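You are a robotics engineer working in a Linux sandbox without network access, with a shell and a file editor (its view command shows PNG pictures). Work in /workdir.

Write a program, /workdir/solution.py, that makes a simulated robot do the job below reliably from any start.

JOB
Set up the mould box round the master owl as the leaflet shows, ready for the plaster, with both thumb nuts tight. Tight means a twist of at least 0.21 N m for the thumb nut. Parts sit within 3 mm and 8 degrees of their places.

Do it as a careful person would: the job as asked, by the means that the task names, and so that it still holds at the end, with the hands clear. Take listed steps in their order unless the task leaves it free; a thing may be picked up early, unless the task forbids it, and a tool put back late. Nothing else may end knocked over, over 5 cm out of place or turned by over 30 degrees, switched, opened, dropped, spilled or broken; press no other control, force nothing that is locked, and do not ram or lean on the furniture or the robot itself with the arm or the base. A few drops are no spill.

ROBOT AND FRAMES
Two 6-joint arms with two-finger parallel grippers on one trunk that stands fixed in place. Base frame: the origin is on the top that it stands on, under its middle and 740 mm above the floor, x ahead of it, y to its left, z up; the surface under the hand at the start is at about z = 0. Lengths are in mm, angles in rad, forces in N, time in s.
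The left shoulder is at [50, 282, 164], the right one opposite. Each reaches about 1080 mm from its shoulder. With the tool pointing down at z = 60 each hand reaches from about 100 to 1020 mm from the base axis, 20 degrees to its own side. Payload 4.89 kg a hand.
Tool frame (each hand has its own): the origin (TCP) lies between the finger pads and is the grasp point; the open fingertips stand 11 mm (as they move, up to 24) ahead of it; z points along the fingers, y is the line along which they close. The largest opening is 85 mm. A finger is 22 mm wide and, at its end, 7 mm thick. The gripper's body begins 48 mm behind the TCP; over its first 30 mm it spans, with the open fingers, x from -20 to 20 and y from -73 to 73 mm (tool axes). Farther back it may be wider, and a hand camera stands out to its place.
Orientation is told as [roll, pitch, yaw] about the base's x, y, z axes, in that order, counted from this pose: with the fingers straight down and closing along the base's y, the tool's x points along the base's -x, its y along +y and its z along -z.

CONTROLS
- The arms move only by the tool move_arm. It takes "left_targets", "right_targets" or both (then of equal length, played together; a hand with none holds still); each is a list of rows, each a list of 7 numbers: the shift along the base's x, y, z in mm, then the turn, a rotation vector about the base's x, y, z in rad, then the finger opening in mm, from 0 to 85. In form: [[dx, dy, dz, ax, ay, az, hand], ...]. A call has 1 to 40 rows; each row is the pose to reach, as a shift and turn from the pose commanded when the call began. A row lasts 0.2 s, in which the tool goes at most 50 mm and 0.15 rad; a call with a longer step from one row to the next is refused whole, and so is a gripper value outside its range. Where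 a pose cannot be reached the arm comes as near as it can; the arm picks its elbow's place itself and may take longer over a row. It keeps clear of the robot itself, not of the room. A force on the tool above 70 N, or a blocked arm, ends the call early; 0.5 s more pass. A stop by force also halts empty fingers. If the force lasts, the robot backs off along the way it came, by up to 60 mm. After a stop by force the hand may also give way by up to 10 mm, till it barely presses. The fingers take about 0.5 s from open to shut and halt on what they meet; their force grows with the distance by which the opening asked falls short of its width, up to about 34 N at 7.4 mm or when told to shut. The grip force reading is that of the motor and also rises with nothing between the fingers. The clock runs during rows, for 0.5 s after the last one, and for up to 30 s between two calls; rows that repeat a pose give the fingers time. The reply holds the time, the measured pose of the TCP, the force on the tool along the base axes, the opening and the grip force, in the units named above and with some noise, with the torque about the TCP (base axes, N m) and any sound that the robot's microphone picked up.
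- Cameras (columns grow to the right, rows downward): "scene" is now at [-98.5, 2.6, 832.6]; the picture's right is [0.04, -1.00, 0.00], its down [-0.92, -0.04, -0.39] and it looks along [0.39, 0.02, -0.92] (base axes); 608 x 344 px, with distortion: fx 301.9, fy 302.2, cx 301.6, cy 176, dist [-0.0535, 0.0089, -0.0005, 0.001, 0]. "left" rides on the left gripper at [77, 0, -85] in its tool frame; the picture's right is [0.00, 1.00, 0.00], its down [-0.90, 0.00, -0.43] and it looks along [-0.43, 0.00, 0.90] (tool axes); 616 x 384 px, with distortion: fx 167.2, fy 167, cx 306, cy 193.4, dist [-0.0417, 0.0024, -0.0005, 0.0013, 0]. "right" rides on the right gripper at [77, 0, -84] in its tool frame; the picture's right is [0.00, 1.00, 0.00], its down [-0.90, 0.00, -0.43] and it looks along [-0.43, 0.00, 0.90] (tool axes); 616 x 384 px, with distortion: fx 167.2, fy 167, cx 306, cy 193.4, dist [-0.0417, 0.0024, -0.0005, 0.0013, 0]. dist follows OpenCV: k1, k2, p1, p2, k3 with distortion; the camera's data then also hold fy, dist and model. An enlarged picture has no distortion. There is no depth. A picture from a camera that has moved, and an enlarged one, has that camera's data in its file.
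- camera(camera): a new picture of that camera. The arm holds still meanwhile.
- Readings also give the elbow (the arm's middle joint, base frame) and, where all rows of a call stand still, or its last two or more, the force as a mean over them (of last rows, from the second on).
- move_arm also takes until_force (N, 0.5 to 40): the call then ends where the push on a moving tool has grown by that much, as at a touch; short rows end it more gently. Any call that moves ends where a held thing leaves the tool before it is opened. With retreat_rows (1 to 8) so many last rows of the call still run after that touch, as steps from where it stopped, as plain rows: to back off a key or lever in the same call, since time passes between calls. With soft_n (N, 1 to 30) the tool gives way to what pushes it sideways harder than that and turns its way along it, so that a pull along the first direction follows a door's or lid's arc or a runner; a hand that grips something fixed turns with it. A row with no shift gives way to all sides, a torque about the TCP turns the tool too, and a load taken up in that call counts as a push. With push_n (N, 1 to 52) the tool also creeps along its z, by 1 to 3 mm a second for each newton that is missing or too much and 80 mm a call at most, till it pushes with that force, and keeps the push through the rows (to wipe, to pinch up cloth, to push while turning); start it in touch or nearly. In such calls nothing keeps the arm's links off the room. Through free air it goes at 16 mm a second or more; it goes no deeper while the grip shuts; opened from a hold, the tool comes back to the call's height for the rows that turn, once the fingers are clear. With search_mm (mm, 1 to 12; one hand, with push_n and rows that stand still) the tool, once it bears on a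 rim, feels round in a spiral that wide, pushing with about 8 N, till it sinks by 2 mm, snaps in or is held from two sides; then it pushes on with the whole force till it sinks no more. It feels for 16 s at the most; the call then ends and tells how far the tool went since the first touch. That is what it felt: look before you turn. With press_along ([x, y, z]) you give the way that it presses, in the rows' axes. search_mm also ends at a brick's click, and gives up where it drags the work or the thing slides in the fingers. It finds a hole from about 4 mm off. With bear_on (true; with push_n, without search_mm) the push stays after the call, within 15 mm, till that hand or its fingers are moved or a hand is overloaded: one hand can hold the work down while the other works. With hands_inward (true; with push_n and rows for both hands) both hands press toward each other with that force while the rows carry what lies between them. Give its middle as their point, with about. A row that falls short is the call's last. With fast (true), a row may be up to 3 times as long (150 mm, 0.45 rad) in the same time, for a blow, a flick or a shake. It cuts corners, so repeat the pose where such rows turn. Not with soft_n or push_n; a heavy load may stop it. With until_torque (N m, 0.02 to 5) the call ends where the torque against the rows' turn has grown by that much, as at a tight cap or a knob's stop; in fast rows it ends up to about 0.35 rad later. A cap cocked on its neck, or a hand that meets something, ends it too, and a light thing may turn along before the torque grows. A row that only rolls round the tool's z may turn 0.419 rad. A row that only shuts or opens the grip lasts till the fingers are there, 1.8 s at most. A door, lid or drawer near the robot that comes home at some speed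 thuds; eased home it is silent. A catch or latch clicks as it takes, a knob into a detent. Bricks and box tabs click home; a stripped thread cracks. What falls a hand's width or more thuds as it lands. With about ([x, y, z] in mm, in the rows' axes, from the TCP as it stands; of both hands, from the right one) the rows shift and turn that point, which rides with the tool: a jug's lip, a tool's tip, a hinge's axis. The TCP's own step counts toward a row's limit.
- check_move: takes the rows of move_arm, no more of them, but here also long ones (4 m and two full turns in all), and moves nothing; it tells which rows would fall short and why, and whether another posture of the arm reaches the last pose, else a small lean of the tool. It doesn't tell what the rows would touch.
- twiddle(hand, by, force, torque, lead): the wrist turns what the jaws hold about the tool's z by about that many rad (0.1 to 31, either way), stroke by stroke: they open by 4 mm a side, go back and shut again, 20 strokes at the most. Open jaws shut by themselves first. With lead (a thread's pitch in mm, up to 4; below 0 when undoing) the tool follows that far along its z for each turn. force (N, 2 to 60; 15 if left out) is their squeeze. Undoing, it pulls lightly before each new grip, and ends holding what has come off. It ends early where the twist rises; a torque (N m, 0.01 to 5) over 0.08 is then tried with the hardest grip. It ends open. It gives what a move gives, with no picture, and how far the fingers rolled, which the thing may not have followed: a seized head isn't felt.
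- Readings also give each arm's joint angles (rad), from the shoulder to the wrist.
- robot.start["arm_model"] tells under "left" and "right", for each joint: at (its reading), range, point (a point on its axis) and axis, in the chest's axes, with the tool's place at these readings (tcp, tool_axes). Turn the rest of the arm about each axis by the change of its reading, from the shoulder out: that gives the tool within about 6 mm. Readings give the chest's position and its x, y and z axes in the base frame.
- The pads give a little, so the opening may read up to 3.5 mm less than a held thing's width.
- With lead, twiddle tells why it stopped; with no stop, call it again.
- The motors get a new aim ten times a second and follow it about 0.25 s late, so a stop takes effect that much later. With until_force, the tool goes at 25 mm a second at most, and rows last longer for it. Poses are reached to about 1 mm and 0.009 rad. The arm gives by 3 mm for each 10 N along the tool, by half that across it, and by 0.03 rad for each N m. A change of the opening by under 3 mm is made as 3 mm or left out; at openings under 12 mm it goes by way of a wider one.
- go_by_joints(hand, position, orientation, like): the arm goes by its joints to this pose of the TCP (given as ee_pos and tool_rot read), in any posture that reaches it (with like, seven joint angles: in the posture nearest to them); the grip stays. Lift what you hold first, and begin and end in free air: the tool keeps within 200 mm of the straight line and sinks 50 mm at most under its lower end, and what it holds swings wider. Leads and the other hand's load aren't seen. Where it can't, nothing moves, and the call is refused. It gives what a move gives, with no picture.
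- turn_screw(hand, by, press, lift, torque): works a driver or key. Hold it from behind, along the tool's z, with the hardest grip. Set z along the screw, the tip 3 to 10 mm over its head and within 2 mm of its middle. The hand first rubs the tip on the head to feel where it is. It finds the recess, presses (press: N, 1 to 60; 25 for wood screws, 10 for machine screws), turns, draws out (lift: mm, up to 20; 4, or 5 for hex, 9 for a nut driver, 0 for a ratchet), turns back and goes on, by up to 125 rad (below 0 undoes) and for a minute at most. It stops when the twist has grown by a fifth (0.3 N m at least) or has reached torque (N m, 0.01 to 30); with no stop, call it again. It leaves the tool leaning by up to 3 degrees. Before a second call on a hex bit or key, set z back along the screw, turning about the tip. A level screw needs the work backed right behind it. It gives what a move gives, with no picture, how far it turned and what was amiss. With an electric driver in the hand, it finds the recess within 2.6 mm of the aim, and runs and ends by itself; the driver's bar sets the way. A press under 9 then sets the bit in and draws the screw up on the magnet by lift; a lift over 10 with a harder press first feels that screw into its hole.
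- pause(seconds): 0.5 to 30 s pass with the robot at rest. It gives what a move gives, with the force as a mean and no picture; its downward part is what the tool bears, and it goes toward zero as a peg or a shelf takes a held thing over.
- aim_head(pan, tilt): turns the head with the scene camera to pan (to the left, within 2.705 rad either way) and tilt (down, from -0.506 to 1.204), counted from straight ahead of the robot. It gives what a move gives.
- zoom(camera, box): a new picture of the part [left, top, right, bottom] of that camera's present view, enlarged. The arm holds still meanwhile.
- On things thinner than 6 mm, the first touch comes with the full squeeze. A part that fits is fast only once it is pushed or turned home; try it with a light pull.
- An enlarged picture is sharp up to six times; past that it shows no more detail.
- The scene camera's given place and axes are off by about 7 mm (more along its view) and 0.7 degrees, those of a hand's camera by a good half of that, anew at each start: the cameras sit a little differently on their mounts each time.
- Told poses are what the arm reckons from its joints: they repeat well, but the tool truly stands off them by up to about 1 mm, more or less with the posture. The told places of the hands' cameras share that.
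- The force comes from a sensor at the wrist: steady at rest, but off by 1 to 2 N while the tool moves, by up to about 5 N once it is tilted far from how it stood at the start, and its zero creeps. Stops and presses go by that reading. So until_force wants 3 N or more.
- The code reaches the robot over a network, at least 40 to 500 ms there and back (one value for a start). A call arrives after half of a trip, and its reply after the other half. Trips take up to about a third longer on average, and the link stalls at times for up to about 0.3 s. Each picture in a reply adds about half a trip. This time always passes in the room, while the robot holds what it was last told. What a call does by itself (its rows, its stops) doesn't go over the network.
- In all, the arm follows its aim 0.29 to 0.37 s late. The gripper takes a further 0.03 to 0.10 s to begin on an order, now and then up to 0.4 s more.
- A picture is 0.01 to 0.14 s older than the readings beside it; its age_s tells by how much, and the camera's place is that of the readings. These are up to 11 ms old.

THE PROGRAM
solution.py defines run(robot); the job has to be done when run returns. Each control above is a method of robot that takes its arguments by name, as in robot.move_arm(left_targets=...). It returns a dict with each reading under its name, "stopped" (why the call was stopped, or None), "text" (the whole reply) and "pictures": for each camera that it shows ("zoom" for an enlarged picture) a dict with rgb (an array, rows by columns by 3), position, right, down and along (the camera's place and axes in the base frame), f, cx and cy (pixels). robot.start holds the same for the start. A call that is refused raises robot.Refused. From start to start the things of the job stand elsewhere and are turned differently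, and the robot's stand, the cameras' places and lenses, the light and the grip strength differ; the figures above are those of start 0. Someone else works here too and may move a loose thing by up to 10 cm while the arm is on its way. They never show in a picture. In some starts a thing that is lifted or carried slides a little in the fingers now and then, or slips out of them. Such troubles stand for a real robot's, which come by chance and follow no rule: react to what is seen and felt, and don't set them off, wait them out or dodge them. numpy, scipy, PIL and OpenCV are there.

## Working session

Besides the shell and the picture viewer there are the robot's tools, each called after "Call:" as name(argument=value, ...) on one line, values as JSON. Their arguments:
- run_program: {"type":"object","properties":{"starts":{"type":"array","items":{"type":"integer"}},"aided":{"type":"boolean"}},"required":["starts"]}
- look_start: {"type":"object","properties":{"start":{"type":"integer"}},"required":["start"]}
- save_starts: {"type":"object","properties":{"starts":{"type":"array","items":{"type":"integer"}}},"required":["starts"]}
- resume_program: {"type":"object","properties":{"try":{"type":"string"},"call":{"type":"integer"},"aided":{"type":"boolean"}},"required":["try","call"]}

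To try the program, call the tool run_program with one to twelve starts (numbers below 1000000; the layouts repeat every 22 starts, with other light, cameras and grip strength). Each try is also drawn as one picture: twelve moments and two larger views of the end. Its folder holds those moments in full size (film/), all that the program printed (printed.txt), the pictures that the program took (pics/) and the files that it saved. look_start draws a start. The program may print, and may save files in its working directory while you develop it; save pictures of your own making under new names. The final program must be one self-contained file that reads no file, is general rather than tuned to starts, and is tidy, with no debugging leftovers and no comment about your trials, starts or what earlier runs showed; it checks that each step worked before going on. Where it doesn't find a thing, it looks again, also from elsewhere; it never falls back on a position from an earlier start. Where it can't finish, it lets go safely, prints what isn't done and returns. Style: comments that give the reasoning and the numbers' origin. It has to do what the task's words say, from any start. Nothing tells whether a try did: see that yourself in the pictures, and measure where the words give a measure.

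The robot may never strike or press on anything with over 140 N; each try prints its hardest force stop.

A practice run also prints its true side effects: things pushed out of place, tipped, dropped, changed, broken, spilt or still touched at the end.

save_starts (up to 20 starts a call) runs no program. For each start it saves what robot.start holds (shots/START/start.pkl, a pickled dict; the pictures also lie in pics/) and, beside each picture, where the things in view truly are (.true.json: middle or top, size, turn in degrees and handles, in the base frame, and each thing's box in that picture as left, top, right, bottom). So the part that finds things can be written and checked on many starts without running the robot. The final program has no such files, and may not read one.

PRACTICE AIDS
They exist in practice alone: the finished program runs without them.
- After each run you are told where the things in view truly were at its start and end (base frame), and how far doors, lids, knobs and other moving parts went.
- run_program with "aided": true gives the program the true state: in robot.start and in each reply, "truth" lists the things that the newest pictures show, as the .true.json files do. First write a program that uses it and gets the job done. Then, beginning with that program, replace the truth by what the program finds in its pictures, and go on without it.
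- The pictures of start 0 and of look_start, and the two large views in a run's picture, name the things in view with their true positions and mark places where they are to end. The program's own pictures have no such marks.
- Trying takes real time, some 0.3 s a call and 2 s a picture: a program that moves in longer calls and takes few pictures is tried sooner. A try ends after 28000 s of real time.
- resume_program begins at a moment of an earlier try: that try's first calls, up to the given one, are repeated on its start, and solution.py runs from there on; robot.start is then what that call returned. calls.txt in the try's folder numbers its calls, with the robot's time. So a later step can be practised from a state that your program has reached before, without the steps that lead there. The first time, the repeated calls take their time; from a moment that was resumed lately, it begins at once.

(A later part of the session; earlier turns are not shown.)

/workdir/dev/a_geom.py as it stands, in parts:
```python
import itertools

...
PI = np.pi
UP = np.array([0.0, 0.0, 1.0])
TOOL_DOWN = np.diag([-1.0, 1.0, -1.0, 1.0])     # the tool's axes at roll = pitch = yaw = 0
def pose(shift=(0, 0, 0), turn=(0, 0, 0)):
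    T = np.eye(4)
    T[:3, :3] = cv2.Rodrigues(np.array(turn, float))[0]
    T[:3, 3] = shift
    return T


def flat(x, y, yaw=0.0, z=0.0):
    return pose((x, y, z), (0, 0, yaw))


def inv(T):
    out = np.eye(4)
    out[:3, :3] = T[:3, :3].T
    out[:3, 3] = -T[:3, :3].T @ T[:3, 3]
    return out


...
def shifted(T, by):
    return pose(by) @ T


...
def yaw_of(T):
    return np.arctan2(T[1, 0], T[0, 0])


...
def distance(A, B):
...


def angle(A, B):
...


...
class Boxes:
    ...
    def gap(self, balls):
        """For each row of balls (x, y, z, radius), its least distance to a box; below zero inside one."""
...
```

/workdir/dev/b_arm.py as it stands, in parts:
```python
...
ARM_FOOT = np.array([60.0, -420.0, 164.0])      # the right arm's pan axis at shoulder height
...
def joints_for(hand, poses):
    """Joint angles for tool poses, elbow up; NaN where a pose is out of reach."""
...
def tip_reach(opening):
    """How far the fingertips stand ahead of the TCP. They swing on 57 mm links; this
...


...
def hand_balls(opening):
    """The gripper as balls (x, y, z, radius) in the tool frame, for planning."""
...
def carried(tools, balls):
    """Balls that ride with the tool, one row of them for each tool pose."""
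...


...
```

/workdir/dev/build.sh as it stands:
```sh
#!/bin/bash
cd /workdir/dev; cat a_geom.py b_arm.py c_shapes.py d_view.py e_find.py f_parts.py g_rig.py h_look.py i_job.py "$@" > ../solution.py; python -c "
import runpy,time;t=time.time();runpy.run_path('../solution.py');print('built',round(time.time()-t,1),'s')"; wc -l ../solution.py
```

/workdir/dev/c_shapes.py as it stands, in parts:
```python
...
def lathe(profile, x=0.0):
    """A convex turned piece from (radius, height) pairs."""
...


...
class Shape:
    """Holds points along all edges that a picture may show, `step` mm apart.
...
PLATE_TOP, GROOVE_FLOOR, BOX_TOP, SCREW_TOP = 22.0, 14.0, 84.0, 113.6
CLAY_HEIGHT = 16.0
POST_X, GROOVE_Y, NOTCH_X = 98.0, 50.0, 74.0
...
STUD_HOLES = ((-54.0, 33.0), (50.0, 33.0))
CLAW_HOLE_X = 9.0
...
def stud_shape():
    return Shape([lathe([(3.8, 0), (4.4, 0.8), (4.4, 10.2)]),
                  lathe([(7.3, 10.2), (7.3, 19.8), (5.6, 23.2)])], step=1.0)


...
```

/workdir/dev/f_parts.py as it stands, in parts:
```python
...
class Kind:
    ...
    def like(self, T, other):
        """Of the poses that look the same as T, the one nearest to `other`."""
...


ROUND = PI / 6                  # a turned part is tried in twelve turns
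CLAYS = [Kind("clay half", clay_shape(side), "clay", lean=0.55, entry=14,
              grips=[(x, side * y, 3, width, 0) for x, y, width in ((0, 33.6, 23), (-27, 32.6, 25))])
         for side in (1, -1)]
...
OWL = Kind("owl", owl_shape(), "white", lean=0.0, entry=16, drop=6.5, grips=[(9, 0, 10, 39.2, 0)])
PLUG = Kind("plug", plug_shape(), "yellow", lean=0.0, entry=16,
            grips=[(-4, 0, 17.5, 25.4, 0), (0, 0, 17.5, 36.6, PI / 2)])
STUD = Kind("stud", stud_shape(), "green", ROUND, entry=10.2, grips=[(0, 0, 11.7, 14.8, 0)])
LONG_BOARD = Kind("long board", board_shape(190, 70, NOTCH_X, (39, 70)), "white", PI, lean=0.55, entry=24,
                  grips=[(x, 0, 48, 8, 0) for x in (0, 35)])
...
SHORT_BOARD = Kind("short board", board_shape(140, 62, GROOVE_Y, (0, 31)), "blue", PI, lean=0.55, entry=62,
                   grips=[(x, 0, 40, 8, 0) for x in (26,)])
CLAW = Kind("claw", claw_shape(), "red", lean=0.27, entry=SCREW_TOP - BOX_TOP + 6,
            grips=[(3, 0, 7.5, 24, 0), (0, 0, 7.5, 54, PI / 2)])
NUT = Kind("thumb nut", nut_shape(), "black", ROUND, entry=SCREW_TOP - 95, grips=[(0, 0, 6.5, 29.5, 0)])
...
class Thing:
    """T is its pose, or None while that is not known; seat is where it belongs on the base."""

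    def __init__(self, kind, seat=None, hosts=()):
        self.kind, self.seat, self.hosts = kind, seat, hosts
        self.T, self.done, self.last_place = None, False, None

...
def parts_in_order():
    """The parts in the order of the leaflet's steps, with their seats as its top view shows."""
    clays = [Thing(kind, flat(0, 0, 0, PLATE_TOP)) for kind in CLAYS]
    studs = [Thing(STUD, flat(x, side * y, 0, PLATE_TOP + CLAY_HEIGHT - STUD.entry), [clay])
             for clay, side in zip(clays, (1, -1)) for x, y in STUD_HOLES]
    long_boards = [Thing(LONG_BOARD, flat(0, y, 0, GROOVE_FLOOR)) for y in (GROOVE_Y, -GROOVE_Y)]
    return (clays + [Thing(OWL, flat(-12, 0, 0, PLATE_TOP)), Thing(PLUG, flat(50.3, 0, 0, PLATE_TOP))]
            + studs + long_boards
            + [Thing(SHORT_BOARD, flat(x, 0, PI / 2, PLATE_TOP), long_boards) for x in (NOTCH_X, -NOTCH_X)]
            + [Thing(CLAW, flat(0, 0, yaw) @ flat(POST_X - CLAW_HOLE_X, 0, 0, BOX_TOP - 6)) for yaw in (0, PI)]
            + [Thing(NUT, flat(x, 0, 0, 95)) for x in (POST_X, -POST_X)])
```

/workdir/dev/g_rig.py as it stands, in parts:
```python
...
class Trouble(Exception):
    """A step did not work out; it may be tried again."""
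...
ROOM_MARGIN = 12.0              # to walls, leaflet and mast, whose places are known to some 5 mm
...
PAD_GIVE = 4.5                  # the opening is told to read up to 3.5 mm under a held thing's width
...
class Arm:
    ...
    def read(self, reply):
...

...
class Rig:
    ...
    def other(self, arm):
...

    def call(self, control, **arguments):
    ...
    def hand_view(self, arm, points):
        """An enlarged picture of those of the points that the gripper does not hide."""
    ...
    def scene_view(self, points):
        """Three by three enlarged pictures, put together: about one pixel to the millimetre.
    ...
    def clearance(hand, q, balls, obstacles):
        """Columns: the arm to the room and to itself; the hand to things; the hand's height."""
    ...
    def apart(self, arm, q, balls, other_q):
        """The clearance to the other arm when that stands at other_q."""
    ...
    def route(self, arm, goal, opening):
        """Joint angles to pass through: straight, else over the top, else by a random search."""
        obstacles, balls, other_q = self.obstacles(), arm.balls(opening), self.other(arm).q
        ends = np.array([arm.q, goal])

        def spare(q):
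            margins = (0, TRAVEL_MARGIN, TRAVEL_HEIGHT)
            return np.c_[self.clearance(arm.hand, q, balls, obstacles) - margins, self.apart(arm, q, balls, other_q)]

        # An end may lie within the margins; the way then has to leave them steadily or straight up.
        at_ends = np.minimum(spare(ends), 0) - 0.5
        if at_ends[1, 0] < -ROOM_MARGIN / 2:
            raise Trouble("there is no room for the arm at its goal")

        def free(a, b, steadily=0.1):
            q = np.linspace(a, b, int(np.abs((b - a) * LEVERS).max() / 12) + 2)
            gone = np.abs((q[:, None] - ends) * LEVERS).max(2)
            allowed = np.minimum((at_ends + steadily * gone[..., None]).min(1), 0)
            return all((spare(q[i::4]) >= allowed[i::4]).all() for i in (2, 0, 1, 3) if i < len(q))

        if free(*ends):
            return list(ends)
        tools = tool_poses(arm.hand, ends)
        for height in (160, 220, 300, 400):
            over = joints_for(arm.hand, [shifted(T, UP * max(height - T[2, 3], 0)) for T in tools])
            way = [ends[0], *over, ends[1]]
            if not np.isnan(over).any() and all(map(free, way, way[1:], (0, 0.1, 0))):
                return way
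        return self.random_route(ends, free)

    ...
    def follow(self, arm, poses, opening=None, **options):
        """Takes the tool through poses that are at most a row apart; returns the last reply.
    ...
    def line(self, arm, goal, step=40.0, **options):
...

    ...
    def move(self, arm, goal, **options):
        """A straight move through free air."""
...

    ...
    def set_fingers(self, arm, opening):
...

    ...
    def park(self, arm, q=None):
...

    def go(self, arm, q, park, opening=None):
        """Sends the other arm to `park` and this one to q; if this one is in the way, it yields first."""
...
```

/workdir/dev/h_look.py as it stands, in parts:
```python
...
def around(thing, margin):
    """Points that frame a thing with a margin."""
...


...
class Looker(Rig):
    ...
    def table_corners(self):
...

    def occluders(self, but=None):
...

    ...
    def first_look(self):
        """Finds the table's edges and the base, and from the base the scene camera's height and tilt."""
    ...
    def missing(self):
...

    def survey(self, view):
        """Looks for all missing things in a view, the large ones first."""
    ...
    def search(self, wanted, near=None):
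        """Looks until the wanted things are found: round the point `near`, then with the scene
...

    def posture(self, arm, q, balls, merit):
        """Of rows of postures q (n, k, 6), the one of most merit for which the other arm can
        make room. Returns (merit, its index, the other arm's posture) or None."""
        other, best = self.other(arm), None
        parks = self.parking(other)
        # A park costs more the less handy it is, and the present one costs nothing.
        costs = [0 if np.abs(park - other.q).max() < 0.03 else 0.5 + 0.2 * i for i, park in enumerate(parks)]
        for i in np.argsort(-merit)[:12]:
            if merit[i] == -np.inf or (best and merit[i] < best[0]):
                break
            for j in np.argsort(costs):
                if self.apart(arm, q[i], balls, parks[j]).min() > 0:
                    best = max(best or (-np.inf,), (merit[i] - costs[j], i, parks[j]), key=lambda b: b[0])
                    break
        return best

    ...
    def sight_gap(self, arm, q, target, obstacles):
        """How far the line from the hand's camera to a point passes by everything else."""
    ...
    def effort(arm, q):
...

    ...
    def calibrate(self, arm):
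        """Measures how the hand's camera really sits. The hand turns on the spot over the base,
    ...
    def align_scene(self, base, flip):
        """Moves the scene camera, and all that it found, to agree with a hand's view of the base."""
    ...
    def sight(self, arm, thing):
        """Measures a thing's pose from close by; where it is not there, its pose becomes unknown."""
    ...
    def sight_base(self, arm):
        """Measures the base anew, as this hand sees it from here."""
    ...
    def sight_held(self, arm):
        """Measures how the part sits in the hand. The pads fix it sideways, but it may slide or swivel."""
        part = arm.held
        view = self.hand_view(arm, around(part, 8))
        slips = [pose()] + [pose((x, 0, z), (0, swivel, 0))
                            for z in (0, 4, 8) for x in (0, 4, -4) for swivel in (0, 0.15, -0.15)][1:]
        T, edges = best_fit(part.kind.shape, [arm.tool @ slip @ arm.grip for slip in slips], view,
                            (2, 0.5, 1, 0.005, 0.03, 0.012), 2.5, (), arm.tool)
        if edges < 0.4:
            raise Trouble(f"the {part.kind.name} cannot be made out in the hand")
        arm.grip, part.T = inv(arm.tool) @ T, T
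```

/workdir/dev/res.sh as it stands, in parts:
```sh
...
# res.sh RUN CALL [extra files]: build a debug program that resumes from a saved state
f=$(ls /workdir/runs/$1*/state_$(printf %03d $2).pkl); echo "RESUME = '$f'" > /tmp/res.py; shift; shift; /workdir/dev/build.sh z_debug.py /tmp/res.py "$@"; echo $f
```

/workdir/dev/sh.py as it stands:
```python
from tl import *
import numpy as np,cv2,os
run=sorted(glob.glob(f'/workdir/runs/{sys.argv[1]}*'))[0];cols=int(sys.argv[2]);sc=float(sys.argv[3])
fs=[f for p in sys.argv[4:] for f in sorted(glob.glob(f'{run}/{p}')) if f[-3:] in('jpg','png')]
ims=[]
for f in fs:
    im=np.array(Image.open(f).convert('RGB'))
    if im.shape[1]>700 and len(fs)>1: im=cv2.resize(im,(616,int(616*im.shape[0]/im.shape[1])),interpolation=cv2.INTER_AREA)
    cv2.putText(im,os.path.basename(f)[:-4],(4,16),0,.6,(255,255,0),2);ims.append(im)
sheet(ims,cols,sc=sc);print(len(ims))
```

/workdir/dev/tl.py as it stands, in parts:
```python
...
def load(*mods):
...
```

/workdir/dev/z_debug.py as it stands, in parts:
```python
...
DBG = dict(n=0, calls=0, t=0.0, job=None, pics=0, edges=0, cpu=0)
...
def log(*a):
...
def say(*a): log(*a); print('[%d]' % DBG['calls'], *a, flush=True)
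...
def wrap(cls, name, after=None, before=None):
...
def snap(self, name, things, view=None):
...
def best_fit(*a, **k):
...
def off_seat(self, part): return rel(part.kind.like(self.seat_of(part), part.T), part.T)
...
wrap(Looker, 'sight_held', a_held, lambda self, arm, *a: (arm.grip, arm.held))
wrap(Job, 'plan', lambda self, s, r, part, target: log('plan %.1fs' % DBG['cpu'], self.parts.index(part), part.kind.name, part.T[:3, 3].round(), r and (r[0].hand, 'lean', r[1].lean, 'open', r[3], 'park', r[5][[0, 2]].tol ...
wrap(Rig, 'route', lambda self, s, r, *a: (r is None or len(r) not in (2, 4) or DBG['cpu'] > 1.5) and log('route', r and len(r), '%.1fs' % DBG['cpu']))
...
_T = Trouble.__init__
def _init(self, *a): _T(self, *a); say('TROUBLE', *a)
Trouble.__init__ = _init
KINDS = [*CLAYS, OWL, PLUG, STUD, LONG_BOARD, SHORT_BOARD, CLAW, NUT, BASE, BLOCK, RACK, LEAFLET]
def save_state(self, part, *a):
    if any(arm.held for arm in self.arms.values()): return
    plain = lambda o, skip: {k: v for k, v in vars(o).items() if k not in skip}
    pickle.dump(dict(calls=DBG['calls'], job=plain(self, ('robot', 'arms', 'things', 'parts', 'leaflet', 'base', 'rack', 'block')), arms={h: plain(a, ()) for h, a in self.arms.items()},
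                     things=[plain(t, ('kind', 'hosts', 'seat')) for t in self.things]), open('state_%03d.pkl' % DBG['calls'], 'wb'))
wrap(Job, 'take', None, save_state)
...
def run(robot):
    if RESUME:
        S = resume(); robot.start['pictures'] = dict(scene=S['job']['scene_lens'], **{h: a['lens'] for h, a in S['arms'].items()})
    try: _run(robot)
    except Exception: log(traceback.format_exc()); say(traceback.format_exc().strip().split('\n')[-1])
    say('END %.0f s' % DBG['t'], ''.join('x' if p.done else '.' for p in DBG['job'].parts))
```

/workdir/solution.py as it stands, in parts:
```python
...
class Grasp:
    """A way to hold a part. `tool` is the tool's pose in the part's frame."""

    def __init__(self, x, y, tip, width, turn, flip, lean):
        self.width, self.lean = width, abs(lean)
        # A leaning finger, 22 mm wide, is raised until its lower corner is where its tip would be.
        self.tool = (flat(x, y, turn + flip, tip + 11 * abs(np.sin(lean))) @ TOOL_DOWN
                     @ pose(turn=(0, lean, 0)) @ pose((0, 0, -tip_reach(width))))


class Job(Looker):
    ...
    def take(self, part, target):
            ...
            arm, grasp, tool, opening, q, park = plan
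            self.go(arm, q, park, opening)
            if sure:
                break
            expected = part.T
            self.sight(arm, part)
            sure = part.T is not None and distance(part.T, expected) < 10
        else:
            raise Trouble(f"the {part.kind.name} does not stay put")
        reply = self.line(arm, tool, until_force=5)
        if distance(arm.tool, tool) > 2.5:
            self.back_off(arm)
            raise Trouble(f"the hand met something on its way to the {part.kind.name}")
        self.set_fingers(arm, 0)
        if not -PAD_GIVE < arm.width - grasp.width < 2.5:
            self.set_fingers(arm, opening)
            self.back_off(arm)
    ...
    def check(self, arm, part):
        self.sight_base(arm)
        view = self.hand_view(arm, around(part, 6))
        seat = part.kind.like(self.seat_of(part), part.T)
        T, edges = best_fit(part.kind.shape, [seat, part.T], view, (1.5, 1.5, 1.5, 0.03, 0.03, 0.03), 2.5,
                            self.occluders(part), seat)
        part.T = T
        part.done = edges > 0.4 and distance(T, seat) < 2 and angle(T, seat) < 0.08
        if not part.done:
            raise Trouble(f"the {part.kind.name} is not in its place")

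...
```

View /tmp/a.png

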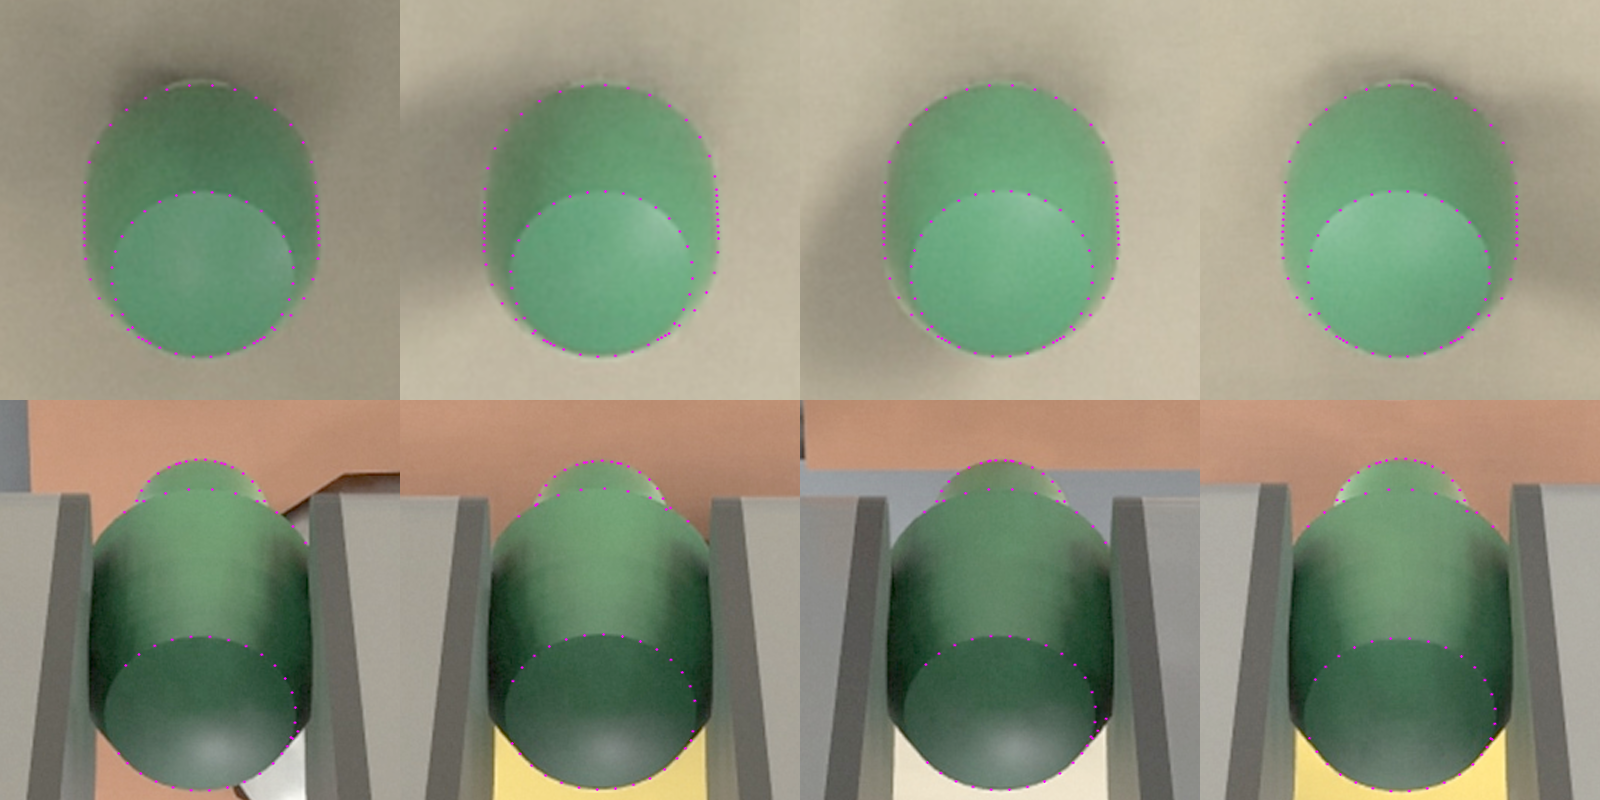

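```bash
cd /workdir/dev; python - <<'E'
s=open('c_shapes.py').read()
s=s.replace('''    return Shape([lathe([(3.8, 0), (4.4, 0.8), (4.4, 10.2)]),
                  lathe([(7.3, 10.2), (7.3, 19.8), (5.6, 23.2)])], step=1.0)''','''    return Shape([lathe([(3.3, 0), (4.4, 1.9), (4.4, 10.2)]),
                  lathe([(7.4, 10.2), (7.2, 18.8), (5.5, 22.8)])], step=1.0)''')
open('c_shapes.py','w').write(s)
s=open('f_parts.py').read()
s=s.replace('''    def __init__(self, kind, seat=None, hosts=()):
        self.kind, self.seat, self.hosts = kind, seat, hosts
''','''    def __init__(self, kind, seat=None):
        self.kind, self.seat = kind, seat
''')
s=s[:s.index('    clays = [Thing')]+'''    # The clay halves are aimed 0.15 mm outward, within their pins' play, so as to pass each other.
    seats = [(kind, flat(0, 0.15 * side, 0, PLATE_TOP)) for kind, side in zip(CLAYS, (1, -1))]
    seats += [(OWL, flat(-12, 0, 0, PLATE_TOP)), (PLUG, flat(50.3, 0, 0, PLATE_TOP))]
    seats += [(STUD, flat(x, side * y, 0, PLATE_TOP + CLAY_HEIGHT - STUD.entry))
              for side in (1, -1) for x, y in STUD_HOLES]
    seats += [(LONG_BOARD, flat(0, y, 0, GROOVE_FLOOR)) for y in (GROOVE_Y, -GROOVE_Y)]
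    seats += [(SHORT_BOARD, flat(x, 0, PI / 2, PLATE_TOP)) for x in (NOTCH_X, -NOTCH_X)]
    seats += [(CLAW, flat(0, 0, yaw) @ flat(POST_X - CLAW_HOLE_X, 0, 0, BOX_TOP - 6)) for yaw in (0, PI)]
    seats += [(NUT, flat(x, 0, 0, BOX_TOP + 11)) for x in (POST_X, -POST_X)]
    return [Thing(kind, seat) for kind, seat in seats]
'''
open('f_parts.py','w').write(s)
s=open('h_look.py').read()
s=s.replace("(2, 0.5, 1, 0.005, 0.03, 0.012), 2.5, (), arm.tool)","(1.5, 0.5, 0.6, 0.005, 0.025, 0.012), 2.5, (), arm.tool)")
s=s.replace('''    def posture(self, arm, q, balls, merit):''','''    def posture(self, arm, q, balls, merit, squeeze=0.0):''').replace("if self.apart(arm, q[i], balls, parks[j]).min() > 0:","if self.apart(arm, q[i], balls, parks[j]).min() > -squeeze:")
open('h_look.py','w').write(s)
s=open('g_rig.py').read()
s=s.replace("if at_ends[1, 0] < -ROOM_MARGIN / 2:","if at_ends[1, 0] < -ROOM_MARGIN:")
open('g_rig.py','w').write(s)
E
cat > i_job.py <<'E'

# ----------------------------------------------------------------------------
# Planning: which hand takes a part, how, and where it can set it down.
# ----------------------------------------------------------------------------

HOVER = 70.0            # from this far back along the tool a part lies in the middle of the picture
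LEANS = (0.0, 0.26, 0.52, 0.78)
SQUEEZES = (0.0, 7.0)   # where nothing else will do, the wide margins are cut by this much
RELEASE = 7.0           # the fingers open by this much to let go


class Grasp:
    """A way to hold a part. `tool` is the tool's pose in the part's frame."""

    def __init__(self, x, y, tip, width, turn, flip, lean):
        self.width, self.lean = width, abs(lean)
        # A leaning finger, 22 mm wide, is raised until its lower corner is where its tip would be.
        self.tool = (flat(x, y, turn + flip, tip + 11 * abs(np.sin(lean))) @ TOOL_DOWN
                     @ pose(turn=(0, lean, 0)) @ pose((0, 0, -tip_reach(width))))


# index: which of the offered poses; q: the joints at the start of its approach; park: the other arm's.
Stance = namedtuple("Stance", "merit index q park")
Pick = namedtuple("Pick", "merit arm grasp tool opening stance to_seat")


class Planner(Looker):
    def __init__(self, robot):
        super().__init__(robot)
        self.mishaps = []       # (arm, tool pose) at which a grasp went wrong

    def seat_of(self, part):
        return self.base.T @ part.seat

    def stance(self, arm, tools, backs, opening, part, squeeze):
        """The best of these tool poses to work at, each come to from `backs` away, or None."""
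        shares = (0, 0.12, 0.3, 0.6, 1)
        q = joints_for(arm.hand, [shifted(T, back * share) for T, back in zip(tools, backs) for share in shares])
        q = q.reshape(len(tools), len(shares), 6)
        index = np.nonzero(np.ptp(q[..., 5], axis=1) < 1)[0]        # also drops those out of reach
        if not len(index):
            return None
        q, balls, obstacles = q[index], hand_balls(opening), self.obstacles(part)
        spare = self.clearance(arm.hand, q.reshape(-1, 6), balls, obstacles).reshape(len(q), -1, 3).min(1)
        mishaps = [sum(who is arm and distance(T, tools[i]) < 15 and angle(T, tools[i]) < 0.2
                       for who, T in self.mishaps) for i in index]
        # Room for the fingers counts most; then room for the arm, a free sight and a short way.
        merit = (np.minimum(spare[:, 1], 8) + np.minimum(spare[:, 0], 20) / 5 - self.effort(arm, q[:, -1])
                 + np.minimum(self.sight_gap(arm, q[:, -1], tools[0][:3, 3] - 15 * UP, obstacles), 10) / 4
                 - 8 * np.maximum(np.abs(q[:, 0, 5]) - 2.5, 0) - 6 * np.array(mishaps))
        fits = (spare > (-squeeze, 0.8, 0.5)).all(1)
        best = self.posture(arm, q, balls, np.where(fits, merit, -np.inf), squeeze)
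        return best and Stance(best[0], index[best[1]], q[best[1], -1], best[2])

    def set_down_stance(self, arm, part, targets, tool, width, height, squeeze):
        """The stance for lowering a part by `height` to one of the targets, with the tool at `tool` in its frame."""
        return self.stance(arm, [T @ tool for T in targets], [height * UP] * len(targets),
                           width + RELEASE, part, squeeze)

    def release_poses(self, part):
        return [shifted(self.seat_of(part), part.kind.drop * UP) @ alike for alike in part.kind.alike]

    def seating_stance(self, arm, part, tool, width, squeeze):
        return self.set_down_stance(arm, part, self.release_poses(part), tool, width, part.kind.entry + 25, squeeze)

    def best_pick(self, part, T, to_seat, squeeze):
        """The best way to pick up a part that lies at T, with a grasp that can seat it or with any."""
        kind, picks = part.kind, []
        for lean in LEANS:
            if (to_seat and lean > kind.lean) or any(pick.merit > 20 for pick in picks):
                break
            grasps = [Grasp(x, y, tip if to_seat else min(tip, 3), width, turn, flip, way * lean)
                      for x, y, tip, width, turn in kind.grips
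                      for flip in ((0, PI) if kind.period != ROUND else (0,)) for way in ((1, -1) if lean else (1,))]
            for arm, grasp in itertools.product(self.arms.values(), grasps):
                end = self.seating_stance(arm, part, grasp.tool, grasp.width, squeeze) if to_seat else Stance(14, 0, 0, 0)
                tools = [T @ alike @ grasp.tool for alike in kind.alike]
                for play in (16, 9) if end else ():
                    opening = grasp.width + play
                    if start := self.stance(arm, tools, [-HOVER * tool[:3, 2] for tool in tools], opening, part, squeeze):
                        merit = start.merit + end.merit - 8 * lean + (play - 16) / 2
                        picks.append(Pick(merit, arm, grasp, tools[start.index], opening, start, to_seat))
        return max(picks, key=lambda pick: pick.merit, default=None)

    def plan(self, part, aside):
        """A pick for the seat or, if there is none or `aside` is asked, one to move the part to a better place."""
        for squeeze, to_seat in itertools.product(SQUEEZES, (True, False)[aside:]):
            if pick := self.best_pick(part, part.T, to_seat, squeeze):
                return pick
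        raise Trouble(f"no hand can get at the {part.kind.name}")

    def free_place(self, arm):
        """The nearest free place on the table where the held part can be set down and then
        be picked up for its seat, with the stance for it."""
        part = arm.held
        cells = self.cells[::3, ::3].reshape(-1, 3)
        # The hands work freely from about 260 mm off the arms' feet and 160 mm off the mast.
        cells = cells[(np.linalg.norm(np.abs(cells[:, :2]) - np.abs(ARM_FOOT[:2]), axis=1) > 260)
                      & (np.linalg.norm(cells, axis=1) > 160) & (np.abs(cells[:, 1]) < 450) & (cells[:, 0] > 50)]
        centred = flat(*-part.kind.shape.middle[:2])
        poses = np.array([[flat(x, y, yaw) @ centred for yaw in np.arange(12) * PI / 6] for x, y, _ in cells])
        balls = carried(poses.reshape(-1, 4, 4), part.kind.balls)
        gaps = np.minimum(*(boxes.gap(balls) for boxes in self.obstacles())).reshape(len(cells), -1)
        costs = np.linalg.norm(cells - part.T[:3, 3], axis=1) - 12 * np.minimum(gaps.max(1), 45)
        for i in np.argsort(costs)[:40]:
            targets = poses[i][gaps[i] > max(min(gaps[i].max(), 45) - 10, 8)]
            stance = self.set_down_stance(arm, part, targets, inv(arm.grip), arm.gripped, 50, 0) if len(targets) else None
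            if stance and any(self.best_pick(part, targets[stance.index], True, squeeze) for squeeze in SQUEEZES):
                return targets[stance.index], stance
        raise Trouble(f"there is no free place for the {part.kind.name}")


# ----------------------------------------------------------------------------
# The job: taking each part, seating it and checking it.
# ----------------------------------------------------------------------------

class Job(Planner):
    def back_off(self, arm, way=None):
        self.move(arm, shifted(arm.tool, -HOVER * arm.tool[:3, 2] if way is None else way), step=20)

    def take(self, part, aside):
        """Picks a part up; returns the pick."""
        sure = False
        for _ in range(6):
            if part.T is None:
                self.search([part], near=part.last_place)
            pick = self.plan(part, aside)
            arm, expected = pick.arm, part.T
            self.go(arm, pick.stance.q, pick.stance.park, pick.opening)
            if sure:
                break
            self.sight(arm, part)
            sure = part.T is not None and distance(part.T, expected) < 10
        else:
            raise Trouble(f"the {part.kind.name} does not stay put")
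        self.mishaps.append((arm, pick.tool))
        self.line(arm, pick.tool, until_force=5)
        if distance(arm.tool, pick.tool) > 2.5:
            raise Trouble(f"the hand did not get down to the {part.kind.name}")
        self.set_fingers(arm, 0)
        if not -PAD_GIVE < arm.width - pick.grasp.width < 2.5:
            width = arm.width
            self.set_fingers(arm, pick.opening)
            raise Trouble(f"the fingers closed to {width} mm on the {part.kind.name}")
        self.mishaps.pop()
        # The pads have centred the part and turned it square to them.
        slid = (inv(arm.tool) @ pick.tool)[:3, 3] * (1, 0, 1)
        arm.held, arm.grip, arm.gripped = part, shifted(inv(pick.tool) @ part.T, slid), pick.grasp.width
        self.back_off(arm)
        return pick

    def let_go(self, arm):
        arm.held = None
        self.set_fingers(arm, arm.gripped + RELEASE)

    def put_aside(self, arm):
        target, stance = self.free_place(arm)
        self.go(arm, stance.q, stance.park)
        self.sight_held(arm)
        self.move(arm, shifted(target, 12 * UP) @ inv(arm.grip))
        self.line(arm, shifted(target, -3 * UP) @ inv(arm.grip), step=3, until_force=3)
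        if arm.held.T[2, 3] - target[2, 3] > 4:
            raise Trouble(f"something lies where the {arm.held.kind.name} was to be put")
        arm.held.T = target
        self.let_go(arm)
        self.back_off(arm)

    def line_up(self, arm):
        """Brings the held part to just above its guides, going by sight; returns its seat."""
        part, kind = arm.held, arm.held.kind
        for height in (kind.entry + 7, kind.entry + 3):
            self.sight_base(arm)
            self.sight_held(arm)
            seat = kind.like(self.seat_of(part), part.T)
            self.move(arm, shifted(seat, height * UP) @ inv(arm.grip))
        # The joints stick a little, so the last tenths of a millimetre take a move or two more.
        for _ in range(2):
            off = inv(seat) @ part.T
            if np.hypot(*off[:2, 3]) + kind.shape.radius * abs(yaw_of(off)) > 0.4:
                self.move(arm, shifted(seat, (kind.entry + 2) * UP) @ inv(arm.grip))
        return seat

    def insert(self, arm):
        """Lowers the held part into its seat; where it bears on a rim, the hand feels for the way in."""
        part, kind = arm.held, arm.held.kind
        home = shifted(self.line_up(arm), kind.drop * UP)
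        self.line(arm, shifted(home, (0 if kind.drop else -2.5) * UP) @ inv(arm.grip), until_force=5)
        for _ in range(2):
            if kind is not NUT and part.T[2, 3] - home[2, 3] > 2.5:
                self.follow(arm, [arm.tool] * 2, push_n=10, search_mm=3, press_along=[0, 0, -1])
        if kind is not NUT and part.T[2, 3] - home[2, 3] > 2.5:
            raise Trouble(f"the {kind.name} does not go in")
        return home

    def seat(self, arm):
        part = arm.held
        for squeeze in SQUEEZES:
            if stance := self.seating_stance(arm, part, inv(arm.grip), arm.gripped, squeeze):
                break
        else:
            return self.put_aside(arm)
        self.go(arm, stance.q, stance.park)
        self.insert(arm)
        if part.kind is NUT:
            self.tighten(arm)
        self.let_go(arm)
        part.T = shifted(part.T, -part.kind.drop * UP)
        self.back_off(arm, 50 * UP)
        self.check(arm, part)

    def tighten(self, arm):
        raise SystemExit

    def check(self, arm, part):
        self.sight_base(arm)
        view = self.hand_view(arm, around(part, 6))
        seat = part.kind.like(self.seat_of(part), part.T)
        T, edges = best_fit(part.kind.shape, [seat, part.T], view, (1.5, 1.5, 1.0, 0.03, 0.03, 0.03), 2.5,
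                            self.occluders(part), seat)
        part.T = T
        part.done = edges > 0.4 and distance(T, seat) < 2.4 and angle(T, seat) < 0.11
        if not part.done:
            raise Trouble(f"the {part.kind.name} is not in its place")

    def withdraw(self):
        """After a trouble, lifts each hand that is down among the things."""
        for arm in self.arms.values():
            if arm.tool[2, 3] < BOX_TOP + 60:
                self.line(arm, shifted(arm.tool, 50 * (UP if arm.held else -arm.tool[:3, 2])), until_force=15)

    def assemble(self, part):
        failures = 0
        for _ in range(12):
            try:
                arm = next((arm for arm in self.arms.values() if arm.held), None)
                to_seat = failures % 3 != 2
                if not arm:
                    _, arm, *_, to_seat = self.take(part, aside=False)
                (self.seat if to_seat else self.put_aside)(arm)
                if part.done:
                    return
            except Trouble as trouble:
                print(f"Trying again: {trouble}.")
                failures += 1
                if failures > 2: raise
                self.withdraw()
        raise Trouble(f"the {part.kind.name} could not be seated")

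    def prepare(self):
        self.first_look()
        for i, arm in enumerate(self.arms.values()):
            base, flip = self.calibrate(arm)
            if i == 0:
                self.align_scene(base, flip)
            if self.missing():
                self.survey(self.scene_view(self.table_corners()))
        if self.missing():
            self.search(self.parts)

    def run(self):
        self.prepare()
        for part in self.parts:
            if not part.done:
                self.assemble(part)


def run(robot):
    Job(robot).run()
E
sed -i 's/^import itertools/import itertools\nfrom collections import namedtuple/' a_geom.py
python - <<'E'
s=open('z_debug.py').read()
a=s.index("wrap(Job, 'plan'"); b=s.index("\n",a)
s=s[:a]+"wrap(Planner, 'plan', lambda self, s, r, part, *a: log('plan %.1fs' % DBG['cpu'], self.parts.index(part), part.kind.name, part.T[:3, 3].round(), r and (r.arm.hand, 'lean', r.grasp.lean, 'open', r.opening, 'park', r.stance.park[[0, 2]].tolist(), 'seat' if r.to_seat else 'ASIDE')))\nwrap(Planner, 'free_place', lambda self, s, r, arm: log('free place %.1fs' % DBG['cpu'], r and r[0][:3, 3]))\nwrap(Job, 'line_up', lambda self, s, r, arm: log('  lined up', off_seat(self, arm.held)))"+s[b:]
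s=s.replace("def save_state(self, part, *a):","def save_state(self, part, *a, **k):").replace("for h, a in self.arms.items()},\n                     things","for h, a in self.arms.items()},\n                     things")
s=s.replace("'leaflet', 'base', 'rack', 'block'))","'leaflet', 'base', 'rack', 'block', 'mishaps'))")
s=s.replace("def _init(self, *a): _T(self, *a); say('TROUBLE', *a)","def _init(self, *a): _T(self, *a); log('TROUBLE', *a)")
s=s.replace("except Exception: log(traceback","except BaseException: log(traceback")
open('z_debug.py','w').write(s)
E
cat > /tmp/x.py <<'E'
def tighten(self, arm):
    part = arm.held
    log('nut at', off_seat(self, part), 'j7', arm.q[5])
    for i in range(5):
        r = self.call('twiddle', hand=arm.hand, by=6.3 if i < 2 else 31, lead=1.25, force=15, torque=0.3) if arm.__setattr__('held', None) is None else None
        log(r['text'][-700:].replace('\n', ' / '))
        part.T = arm.tool @ arm.grip
        v = self.hand_view(arm, around(part, 20)); snap(self, 'nut', [part])
    raise SystemExit
Job.tighten = tighten
E
./build.sh z_debug.py /tmp/x.py
cat > lg.sh <<'E'
#!/bin/bash
# lg.sh RUN [from call] [to call]: the log, shortened
cat /workdir/runs/$1*/log.txt | awk -v a=${2:-0} -v b=${3:-99999} '{ if (match($1,/^\[[0-9]+$/)) n=substr($1,2)+0; if (n>=a && n<=b) print }' | sed "s/move_arm //; s/stopped in //; s/'until_force'/uf/; s/, 'press_along': \[0, 0, -1\]//; s/the \(left\|right\) tool went since the first touch/went/; s/ (\(left\|right\) hand)//; s/   */ /g" | cut -c1-${W:-200}
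E
chmod +x lg.sh
```

```text
built 1.8 s
1783 ../solution.py
```

Call:
run_program(starts=[3], aided=true)

```text
start 3: the program ran to its end; ended at 770 s after 366 calls; force stops 0; side effects: none; picture: runs/014_start3/film.png
truly, at the start (base frame, mm): mould base middle [340.0, 30.0, 57.0], turned -87.0 degrees; long mould board middle [321.0, 330.0, 41.0], turned -70.0 degrees; short mould board middle [235.0, 298.0, 37.0], turned -70.0 degrees; long mould board middle [364.0, 346.0, 41.0], turned -70.0 degrees; short mould board middle [278.0, 314.0, 37.0], turned -70.0 degrees; clay bed half middle [117.0, -96.0, 8.0], turned -80.0 degrees; clay bed half middle [283.0, -200.0, 8.0], turned -79.0 degrees; master owl middle [363.0, -187.0, 19.0], turned -77.0 degrees; pouring plug middle [205.0, -210.0, 13.0], turned 123.0 degrees; register stud middle [212.0, -56.0, 12.0], turned 43.0 degrees; register stud middle [221.0, -260.0, 12.0], turned 94.0 degrees; register stud middle [381.0, -407.0, 12.0], turned 175.0 degrees; register stud middle [364.0, -310.0, 12.0], turned 152.0 degrees; clamp claw middle [488.0, -342.0, 9.0], turned 49.0 degrees; clamp claw middle [238.0, -319.0, 9.0], turned 92.0 degrees; thumb nut middle [195.0, 163.0, 9.0], turned 110.0 degrees
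truly, at the end (base frame, mm): mould base middle [340.0, 30.0, 57.0], turned -87.0 degrees; long mould board middle [290.0, 28.0, 49.0], turned 93.0 degrees; short mould board middle [336.0, 104.0, 53.0], turned 3.0 degrees; long mould board middle [390.0, 32.0, 49.0], turned 93.0 degrees; short mould board middle [343.0, -44.0, 53.0], turned -177.0 degrees; clay bed half middle [318.0, 29.0, 30.0], turned -87.0 degrees; clay bed half middle [362.0, 32.0, 30.0], turned -87.0 degrees; master owl middle [339.0, 43.0, 41.0], turned -88.0 degrees; pouring plug middle [342.0, -20.0, 35.0], turned -87.0 degrees; register stud middle [371.0, 86.0, 40.0], turned 146.0 degrees; register stud middle [309.0, -22.0, 40.0], turned -151.0 degrees; clamp claw middle [343.0, -58.0, 87.0], turned -88.0 degrees; clamp claw middle [335.0, 118.0, 87.0], turned 93.0 degrees; thumb nut middle [344.0, -68.0, 104.0], turned 67.0 degrees; thumb nut middle [157.0, 329.0, 9.0], turned -102.0 degrees; stud block middle [442.0, -195.0, 8.0], turned -90.0 degrees
Trying again: the fingers closed to 0.0 mm on the plug.
[366] SystemExit
[366] END 769 s xxxxxxxxxxxxxx..
```

```bash
cd /workdir/dev; ./lg.sh 014 0 345 | grep -E "TROUBLE|CHECK|push_n|lined|survey|look_at|LOST|route|calib" | cut -c1-150; W=900 ./lg.sh 014 346 366 | grep -v "^.*time: " | head -24
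```

```text
[11 1s] survey 3.1s found 18 missing ['thumb nut']
[24 40s] calib [-1.08 -3.69 8.9 ] [ 0.45 8.38 -2.23] tilt [-0.12 0.2 ] rms 0.14 max 0.44 n 5
[33 40s] survey 0.5s found [('thumb nut', 157, 330)] missing []
[44 68s] calib [ 0.73 -0. 3.07] [ 5.21 1.18 -4.03] tilt [-0.05 -0.69] rms 0.13 max 0.26 n 5
[58 90s] lined up (0.18 0.08 16.68 | -3 2 2)
[63 94s] CHECK 0 clay half True (-0.41 0.14 0.08 | 3 -1 -0) e 0.97
[78 116s] lined up (-0.33 -0.37 15.37 | 3 7 -1)
[83 121s] CHECK 1 clay half True (-0.27 0.79 -0.06 | 2 1 4) e 0.97
[98 147s] lined up (0.33 0.21 17.93 | 3 2 5)
[103 151s] CHECK 2 owl True (0.43 0.05 0.69 | 8 5 -17) e 0.78
[110 168s] TROUBLE the fingers closed to 0.0 mm on the plug
[114 178s] sight plug LOST q 0.00
[114 178s] look_at [ 204.32 -210.09 -0. ]
[116 180s] survey 0.2s found [('plug', 283, -260)] missing []
[131 206s] lined up (0.24 0.02 17.44 | 3 -2 -3)
[136 211s] CHECK 3 plug True (-0.20 -0.57 0.15 | -26 3 -20) e 0.95
[137 217s] route 3 0.6s
[152 245s] lined up (0.34 0.11 12.06 | -4 -5 -0)
[157 250s] CHECK 4 stud True (0.29 -0.28 1.07 | -0 -0 -0) e 1.00
[170 270s] lined up (-0.08 0.25 13.46 | 2 1 -0)
[175 275s] CHECK 5 stud True (-0.15 0.31 0.93 | 0 -1 0) e 0.96
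[192 305s] lined up (0.53 -0.01 12.25 | -2 -3 -0)
[197 310s] CHECK 6 stud True (0.21 0.24 0.86 | -0 -2 -0) e 1.00
[210 333s] lined up (0.31 -0.22 13.16 | -2 -3 -0)
[215 338s] CHECK 7 stud True (-0.73 0.02 1.13 | 1 -2 0) e 1.00
[231 366s] lined up (0.13 0.16 26.00 | 1 2 5)
[233 375s] {'push_n': 10, 'search_mm': 3} z 87.00 F [-0.7, -1.1, 0.2] M [0.1, -0.21, 0.0] w 8.1 | went: [-3.0, 1.1, 0.1] / row 2: it sank and bears ag
[237 378s] CHECK 8 long board True (-0.12 -0.01 -0.55 | 1 15 1) e 0.97
[254 410s] lined up (0.33 0.57 25.29 | -5 -4 0)
[259 415s] CHECK 9 long board True (-0.88 -0.27 -0.17 | 0 14 0) e 0.99
[275 442s] lined up (0.21 0.27 63.78 | 2 -0 -3)
[280 449s] CHECK 10 short board True (0.09 -0.61 0.71 | 2 -3 5) e 0.99
[296 476s] lined up (-0.25 -0.18 63.51 | -1 2 -2)
[301 483s] CHECK 11 short board True (0.38 0.27 0.34 | -1 -5 -4) e 0.98
[314 507s] lined up (-0.18 0.05 38.54 | -1 3 -2)
[319 513s] CHECK 12 claw True (-0.19 0.11 -1.12 | 12 -2 2) e 0.93
[336 546s] lined up (0.45 -0.52 37.42 | -4 5 -3)
[338 564s] {'push_n': 10, 'search_mm': 3} z 106.90 F [-0.5, 1.6, 1.2] M [-0.09, -0.01, 0.04] w 54.0 | went: [-2.3, -1.0, -0.1] / row 2: it sank and be
[342 567s] CHECK 13 claw True (-0.87 0.94 -1.05 | -13 -9 -1) e 0.87
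[346 576s] {uf: 5} z 31.10 F [-0.3, 0.5, 0.3] M [-0.06, -0.05, 0.03] w 45.9 | 
[347 578s] grip 29.1 28.5 [0.0, 0.7, 0.2]
[350 582s] base (0.02 0.25 -0.25 | -0 1 0) z 0.06 e 0.90
[351 582s] held (0.14 -1.31 -0.04 | 2 -1 -0) e 0.70 w 29.1 off seat (-0.63 0.41 43.94 | -1 -0 -0)
[353 584s] base (0.12 -0.25 0.19 | -0 0 0) z 0.25 e 0.88
[354 584s] held (-0.33 0.26 -0.17 | -0 -3 -0) e 0.74 w 29.1 off seat (-0.41 0.27 25.34 | -3 2 0)
[355 587s] lined up (0.17 -0.09 22.04 | 1 -5 0)
[356 589s] {uf: 5} z 133.60 F [0.8, 0.2, 1.2] M [-0.05, 0.07, 0.06] w 29.1 | row 1: TOUCH
[356 589s] nut at (0.01 0.20 7.44 | 2 -4 0) j7 -2.288
[357 617s] twiddle {'hand': 'left', 'by': 6.3, 'lead': 1.25, 'force': 15, 'torque': 0.3} z 132.40 F [0.0, 0.4, 0.3] M [-0.04, 0.0, 0.03] w 44.4 | fingers rolled: 6.301 / strokes: 3
[357 617s] 1, 0.28, 0.33] / left_ft_torque: [-0.04, 0.0, 0.03] / left_grip_width: 44.4 / left_gripper_force: 0.1 / left_joint angles: [0.801, 0.262, 0.0, 1.847, 2.115, 1.569, -2.306] / left_elbow: [132.2, 335.9, 574.9] / right_ee_pos: [514.7, -308.4, 372.1] / right_tool_rot: [-0.002, 0.003, -0.046] / right_force: [-1.0, 0.7, -0.4] / right_mean force: [-0.93, 0.74, -0.34] / right_ft_torque: [-0.07, -0.13, 0.02] / right_grip_width: 60.9 / right_gripper_force: 0.0 / right_joint angles: [-0.049, -0.098, 0.0, 1.599, 1.497, 1.573, -0.003] / right_elbow: [19.0, -410.8, 587.1] / chest position: [-0.1, -0.0, 163.8] / chest axes: [[1.0, 0.0, 0.0], [0.0, 1.0, 0.0], [0.0, 0.0, 1.0]] / head pan, tilt: [0.002, 1.171] / fingers rolled: 6.301 / strokes: 3
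[359 646s] twiddle {'hand': 'left', 'by': 6.3, 'lead': 1.25, 'force': 15, 'torque': 0.3} z 131.30 F [-0.1, 0.3, 0.5] M [-0.05, -0.04, 0.04] w 44.4 | fingers rolled: 6.301 / strokes: 3
[359 646s] 0.49, 0.39] / left_ft_torque: [-0.05, -0.04, 0.04] / left_grip_width: 44.4 / left_gripper_force: 0.0 / left_joint angles: [0.801, 0.262, 0.0, 1.848, 2.115, 1.566, -2.323] / left_elbow: [132.0, 335.9, 574.1] / right_ee_pos: [514.7, -308.4, 372.2] / right_tool_rot: [-0.002, 0.003, -0.046] / right_force: [-0.9, 0.7, -0.5] / right_mean force: [-0.83, 0.77, -0.38] / right_ft_torque: [-0.08, -0.12, 0.02] / right_grip_width: 60.9 / right_gripper_force: 0.1 / right_joint angles: [-0.049, -0.098, 0.0, 1.597, 1.497, 1.573, -0.003] / right_elbow: [19.0, -410.8, 587.1] / chest position: [-0.1, -0.0, 163.8] / chest axes: [[1.0, 0.0, 0.0], [0.0, 1.0, 0.0], [0.0, 0.0, 1.0]] / head pan, tilt: [0.002, 1.171] / fingers rolled: 6.301 / strokes: 3
[361 709s] twiddle {'hand': 'left', 'by': 31, 'lead': 1.25, 'force': 15, 'torque': 0.3} z 127.40 F [-0.4, 0.4, 0.1] M [-0.05, -0.07, 0.02] w 44.4 | fingers rolled: 16.057 / strokes: 6
[361 709s] 0.43, 0.43] / left_ft_torque: [-0.05, -0.07, 0.02] / left_grip_width: 44.4 / left_gripper_force: 0.1 / left_joint angles: [0.805, 0.272, 0.0, 1.845, 2.115, 1.576, -2.658] / left_elbow: [134.1, 332.9, 572.9] / right_ee_pos: [514.7, -308.4, 372.2] / right_tool_rot: [-0.002, 0.003, -0.046] / right_force: [-0.9, 0.9, -0.6] / right_mean force: [-0.81, 0.77, -0.51] / right_ft_torque: [-0.11, -0.1, 0.02] / right_grip_width: 60.9 / right_gripper_force: 0.1 / right_joint angles: [-0.049, -0.098, 0.0, 1.599, 1.497, 1.573, -0.003] / right_elbow: [19.0, -410.8, 587.1] / chest position: [-0.1, -0.0, 163.8] / chest axes: [[1.0, 0.0, 0.0], [0.0, 1.0, 0.0], [0.0, 0.0, 1.0]] / head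 pan, tilt: [0.002, 1.171] / fingers rolled: 16.057 / strokes: 6
[363 757s] twiddle {'hand': 'left', 'by': 31, 'lead': 1.25, 'force': 15, 'torque': 0.3} z 126.20 F [0.2, 0.2, 0.6] M [-0.03, 0.02, 0.02] w 44.4 | fingers rolled: 8.43 / strokes: 5 / stopped: the twist at the wrist rose to the torque asked for
[363 757s] width: 44.4 / left_gripper_force: 0.0 / left_joint angles: [0.806, 0.274, 0.0, 1.848, 2.121, 1.581, -1.398] / left_elbow: [134.0, 332.0, 572.9] / right_ee_pos: [514.7, -308.4, 372.2] / right_tool_rot: [-0.002, 0.003, -0.046] / right_force: [-0.8, 0.8, -0.5] / right_mean force: [-0.65, 0.79, -0.48] / right_ft_torque: [-0.11, -0.09, 0.01] / right_grip_width: 60.9 / right_gripper_force: 0.1 / right_joint angles: [-0.049, -0.098, 0.0, 1.597, 1.497, 1.573, -0.003] / right_elbow: [19.0, -410.8, 587.1] / chest position: [-0.1, -0.0, 163.8] / chest axes: [[1.0, 0.0, 0.0], [0.0, 1.0, 0.0], [0.0, 0.0, 1.0]] / head pan, tilt: [0.002, 1.171] / fingers rolled: 8.43 / strokes: 5 / stopped: the twist at the wrist rose to the torque asked for
[365 769s] twiddle {'hand': 'left', 'by': 31, 'lead': 1.25, 'force': 15, 'torque': 0.3} z 126.20 F [-0.1, 0.9, 0.3] M [-0.13, 0.02, 0.03] w 44.4 | fingers rolled: 0.0 / strokes: 2 / stopped: the twist at the wrist rose to the torque asked for
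[365 769s] rip_width: 44.4 / left_gripper_force: 0.0 / left_joint angles: [0.806, 0.274, 0.0, 1.847, 2.119, 1.58, -1.429] / left_elbow: [135.1, 332.1, 573.0] / right_ee_pos: [514.7, -308.4, 372.2] / right_tool_rot: [-0.002, 0.003, -0.046] / right_force: [-0.6, 0.8, -0.6] / right_mean force: [-0.6, 0.86, -0.5] / right_ft_torque: [-0.11, -0.07, 0.02] / right_grip_width: 60.9 / right_gripper_force: 0.0 / right_joint angles: [-0.049, -0.098, 0.0, 1.597, 1.497, 1.573, -0.003] / right_elbow: [19.0, -410.8, 587.1] / chest position: [-0.1, -0.0, 163.8] / chest axes: [[1.0, 0.0, 0.0], [0.0, 1.0, 0.0], [0.0, 0.0, 1.0]] / head pan, tilt: [0.002, 1.171] / fingers rolled: 0.0 / strokes: 2 / stopped: the twist at the wrist rose to the torque asked for
[366 769s] Traceback (most recent call last):
 File "solution.py", line 1771, in run
 try: _run(robot)
 ~~~~^^^^^^^
 File "solution.py", line 1656, in run
```

```bash
cd /workdir/dev; python sh.py 014 4 0.75 'd3[0-2]*claw*' 'd3[4-6]*'
```

```text
17
```

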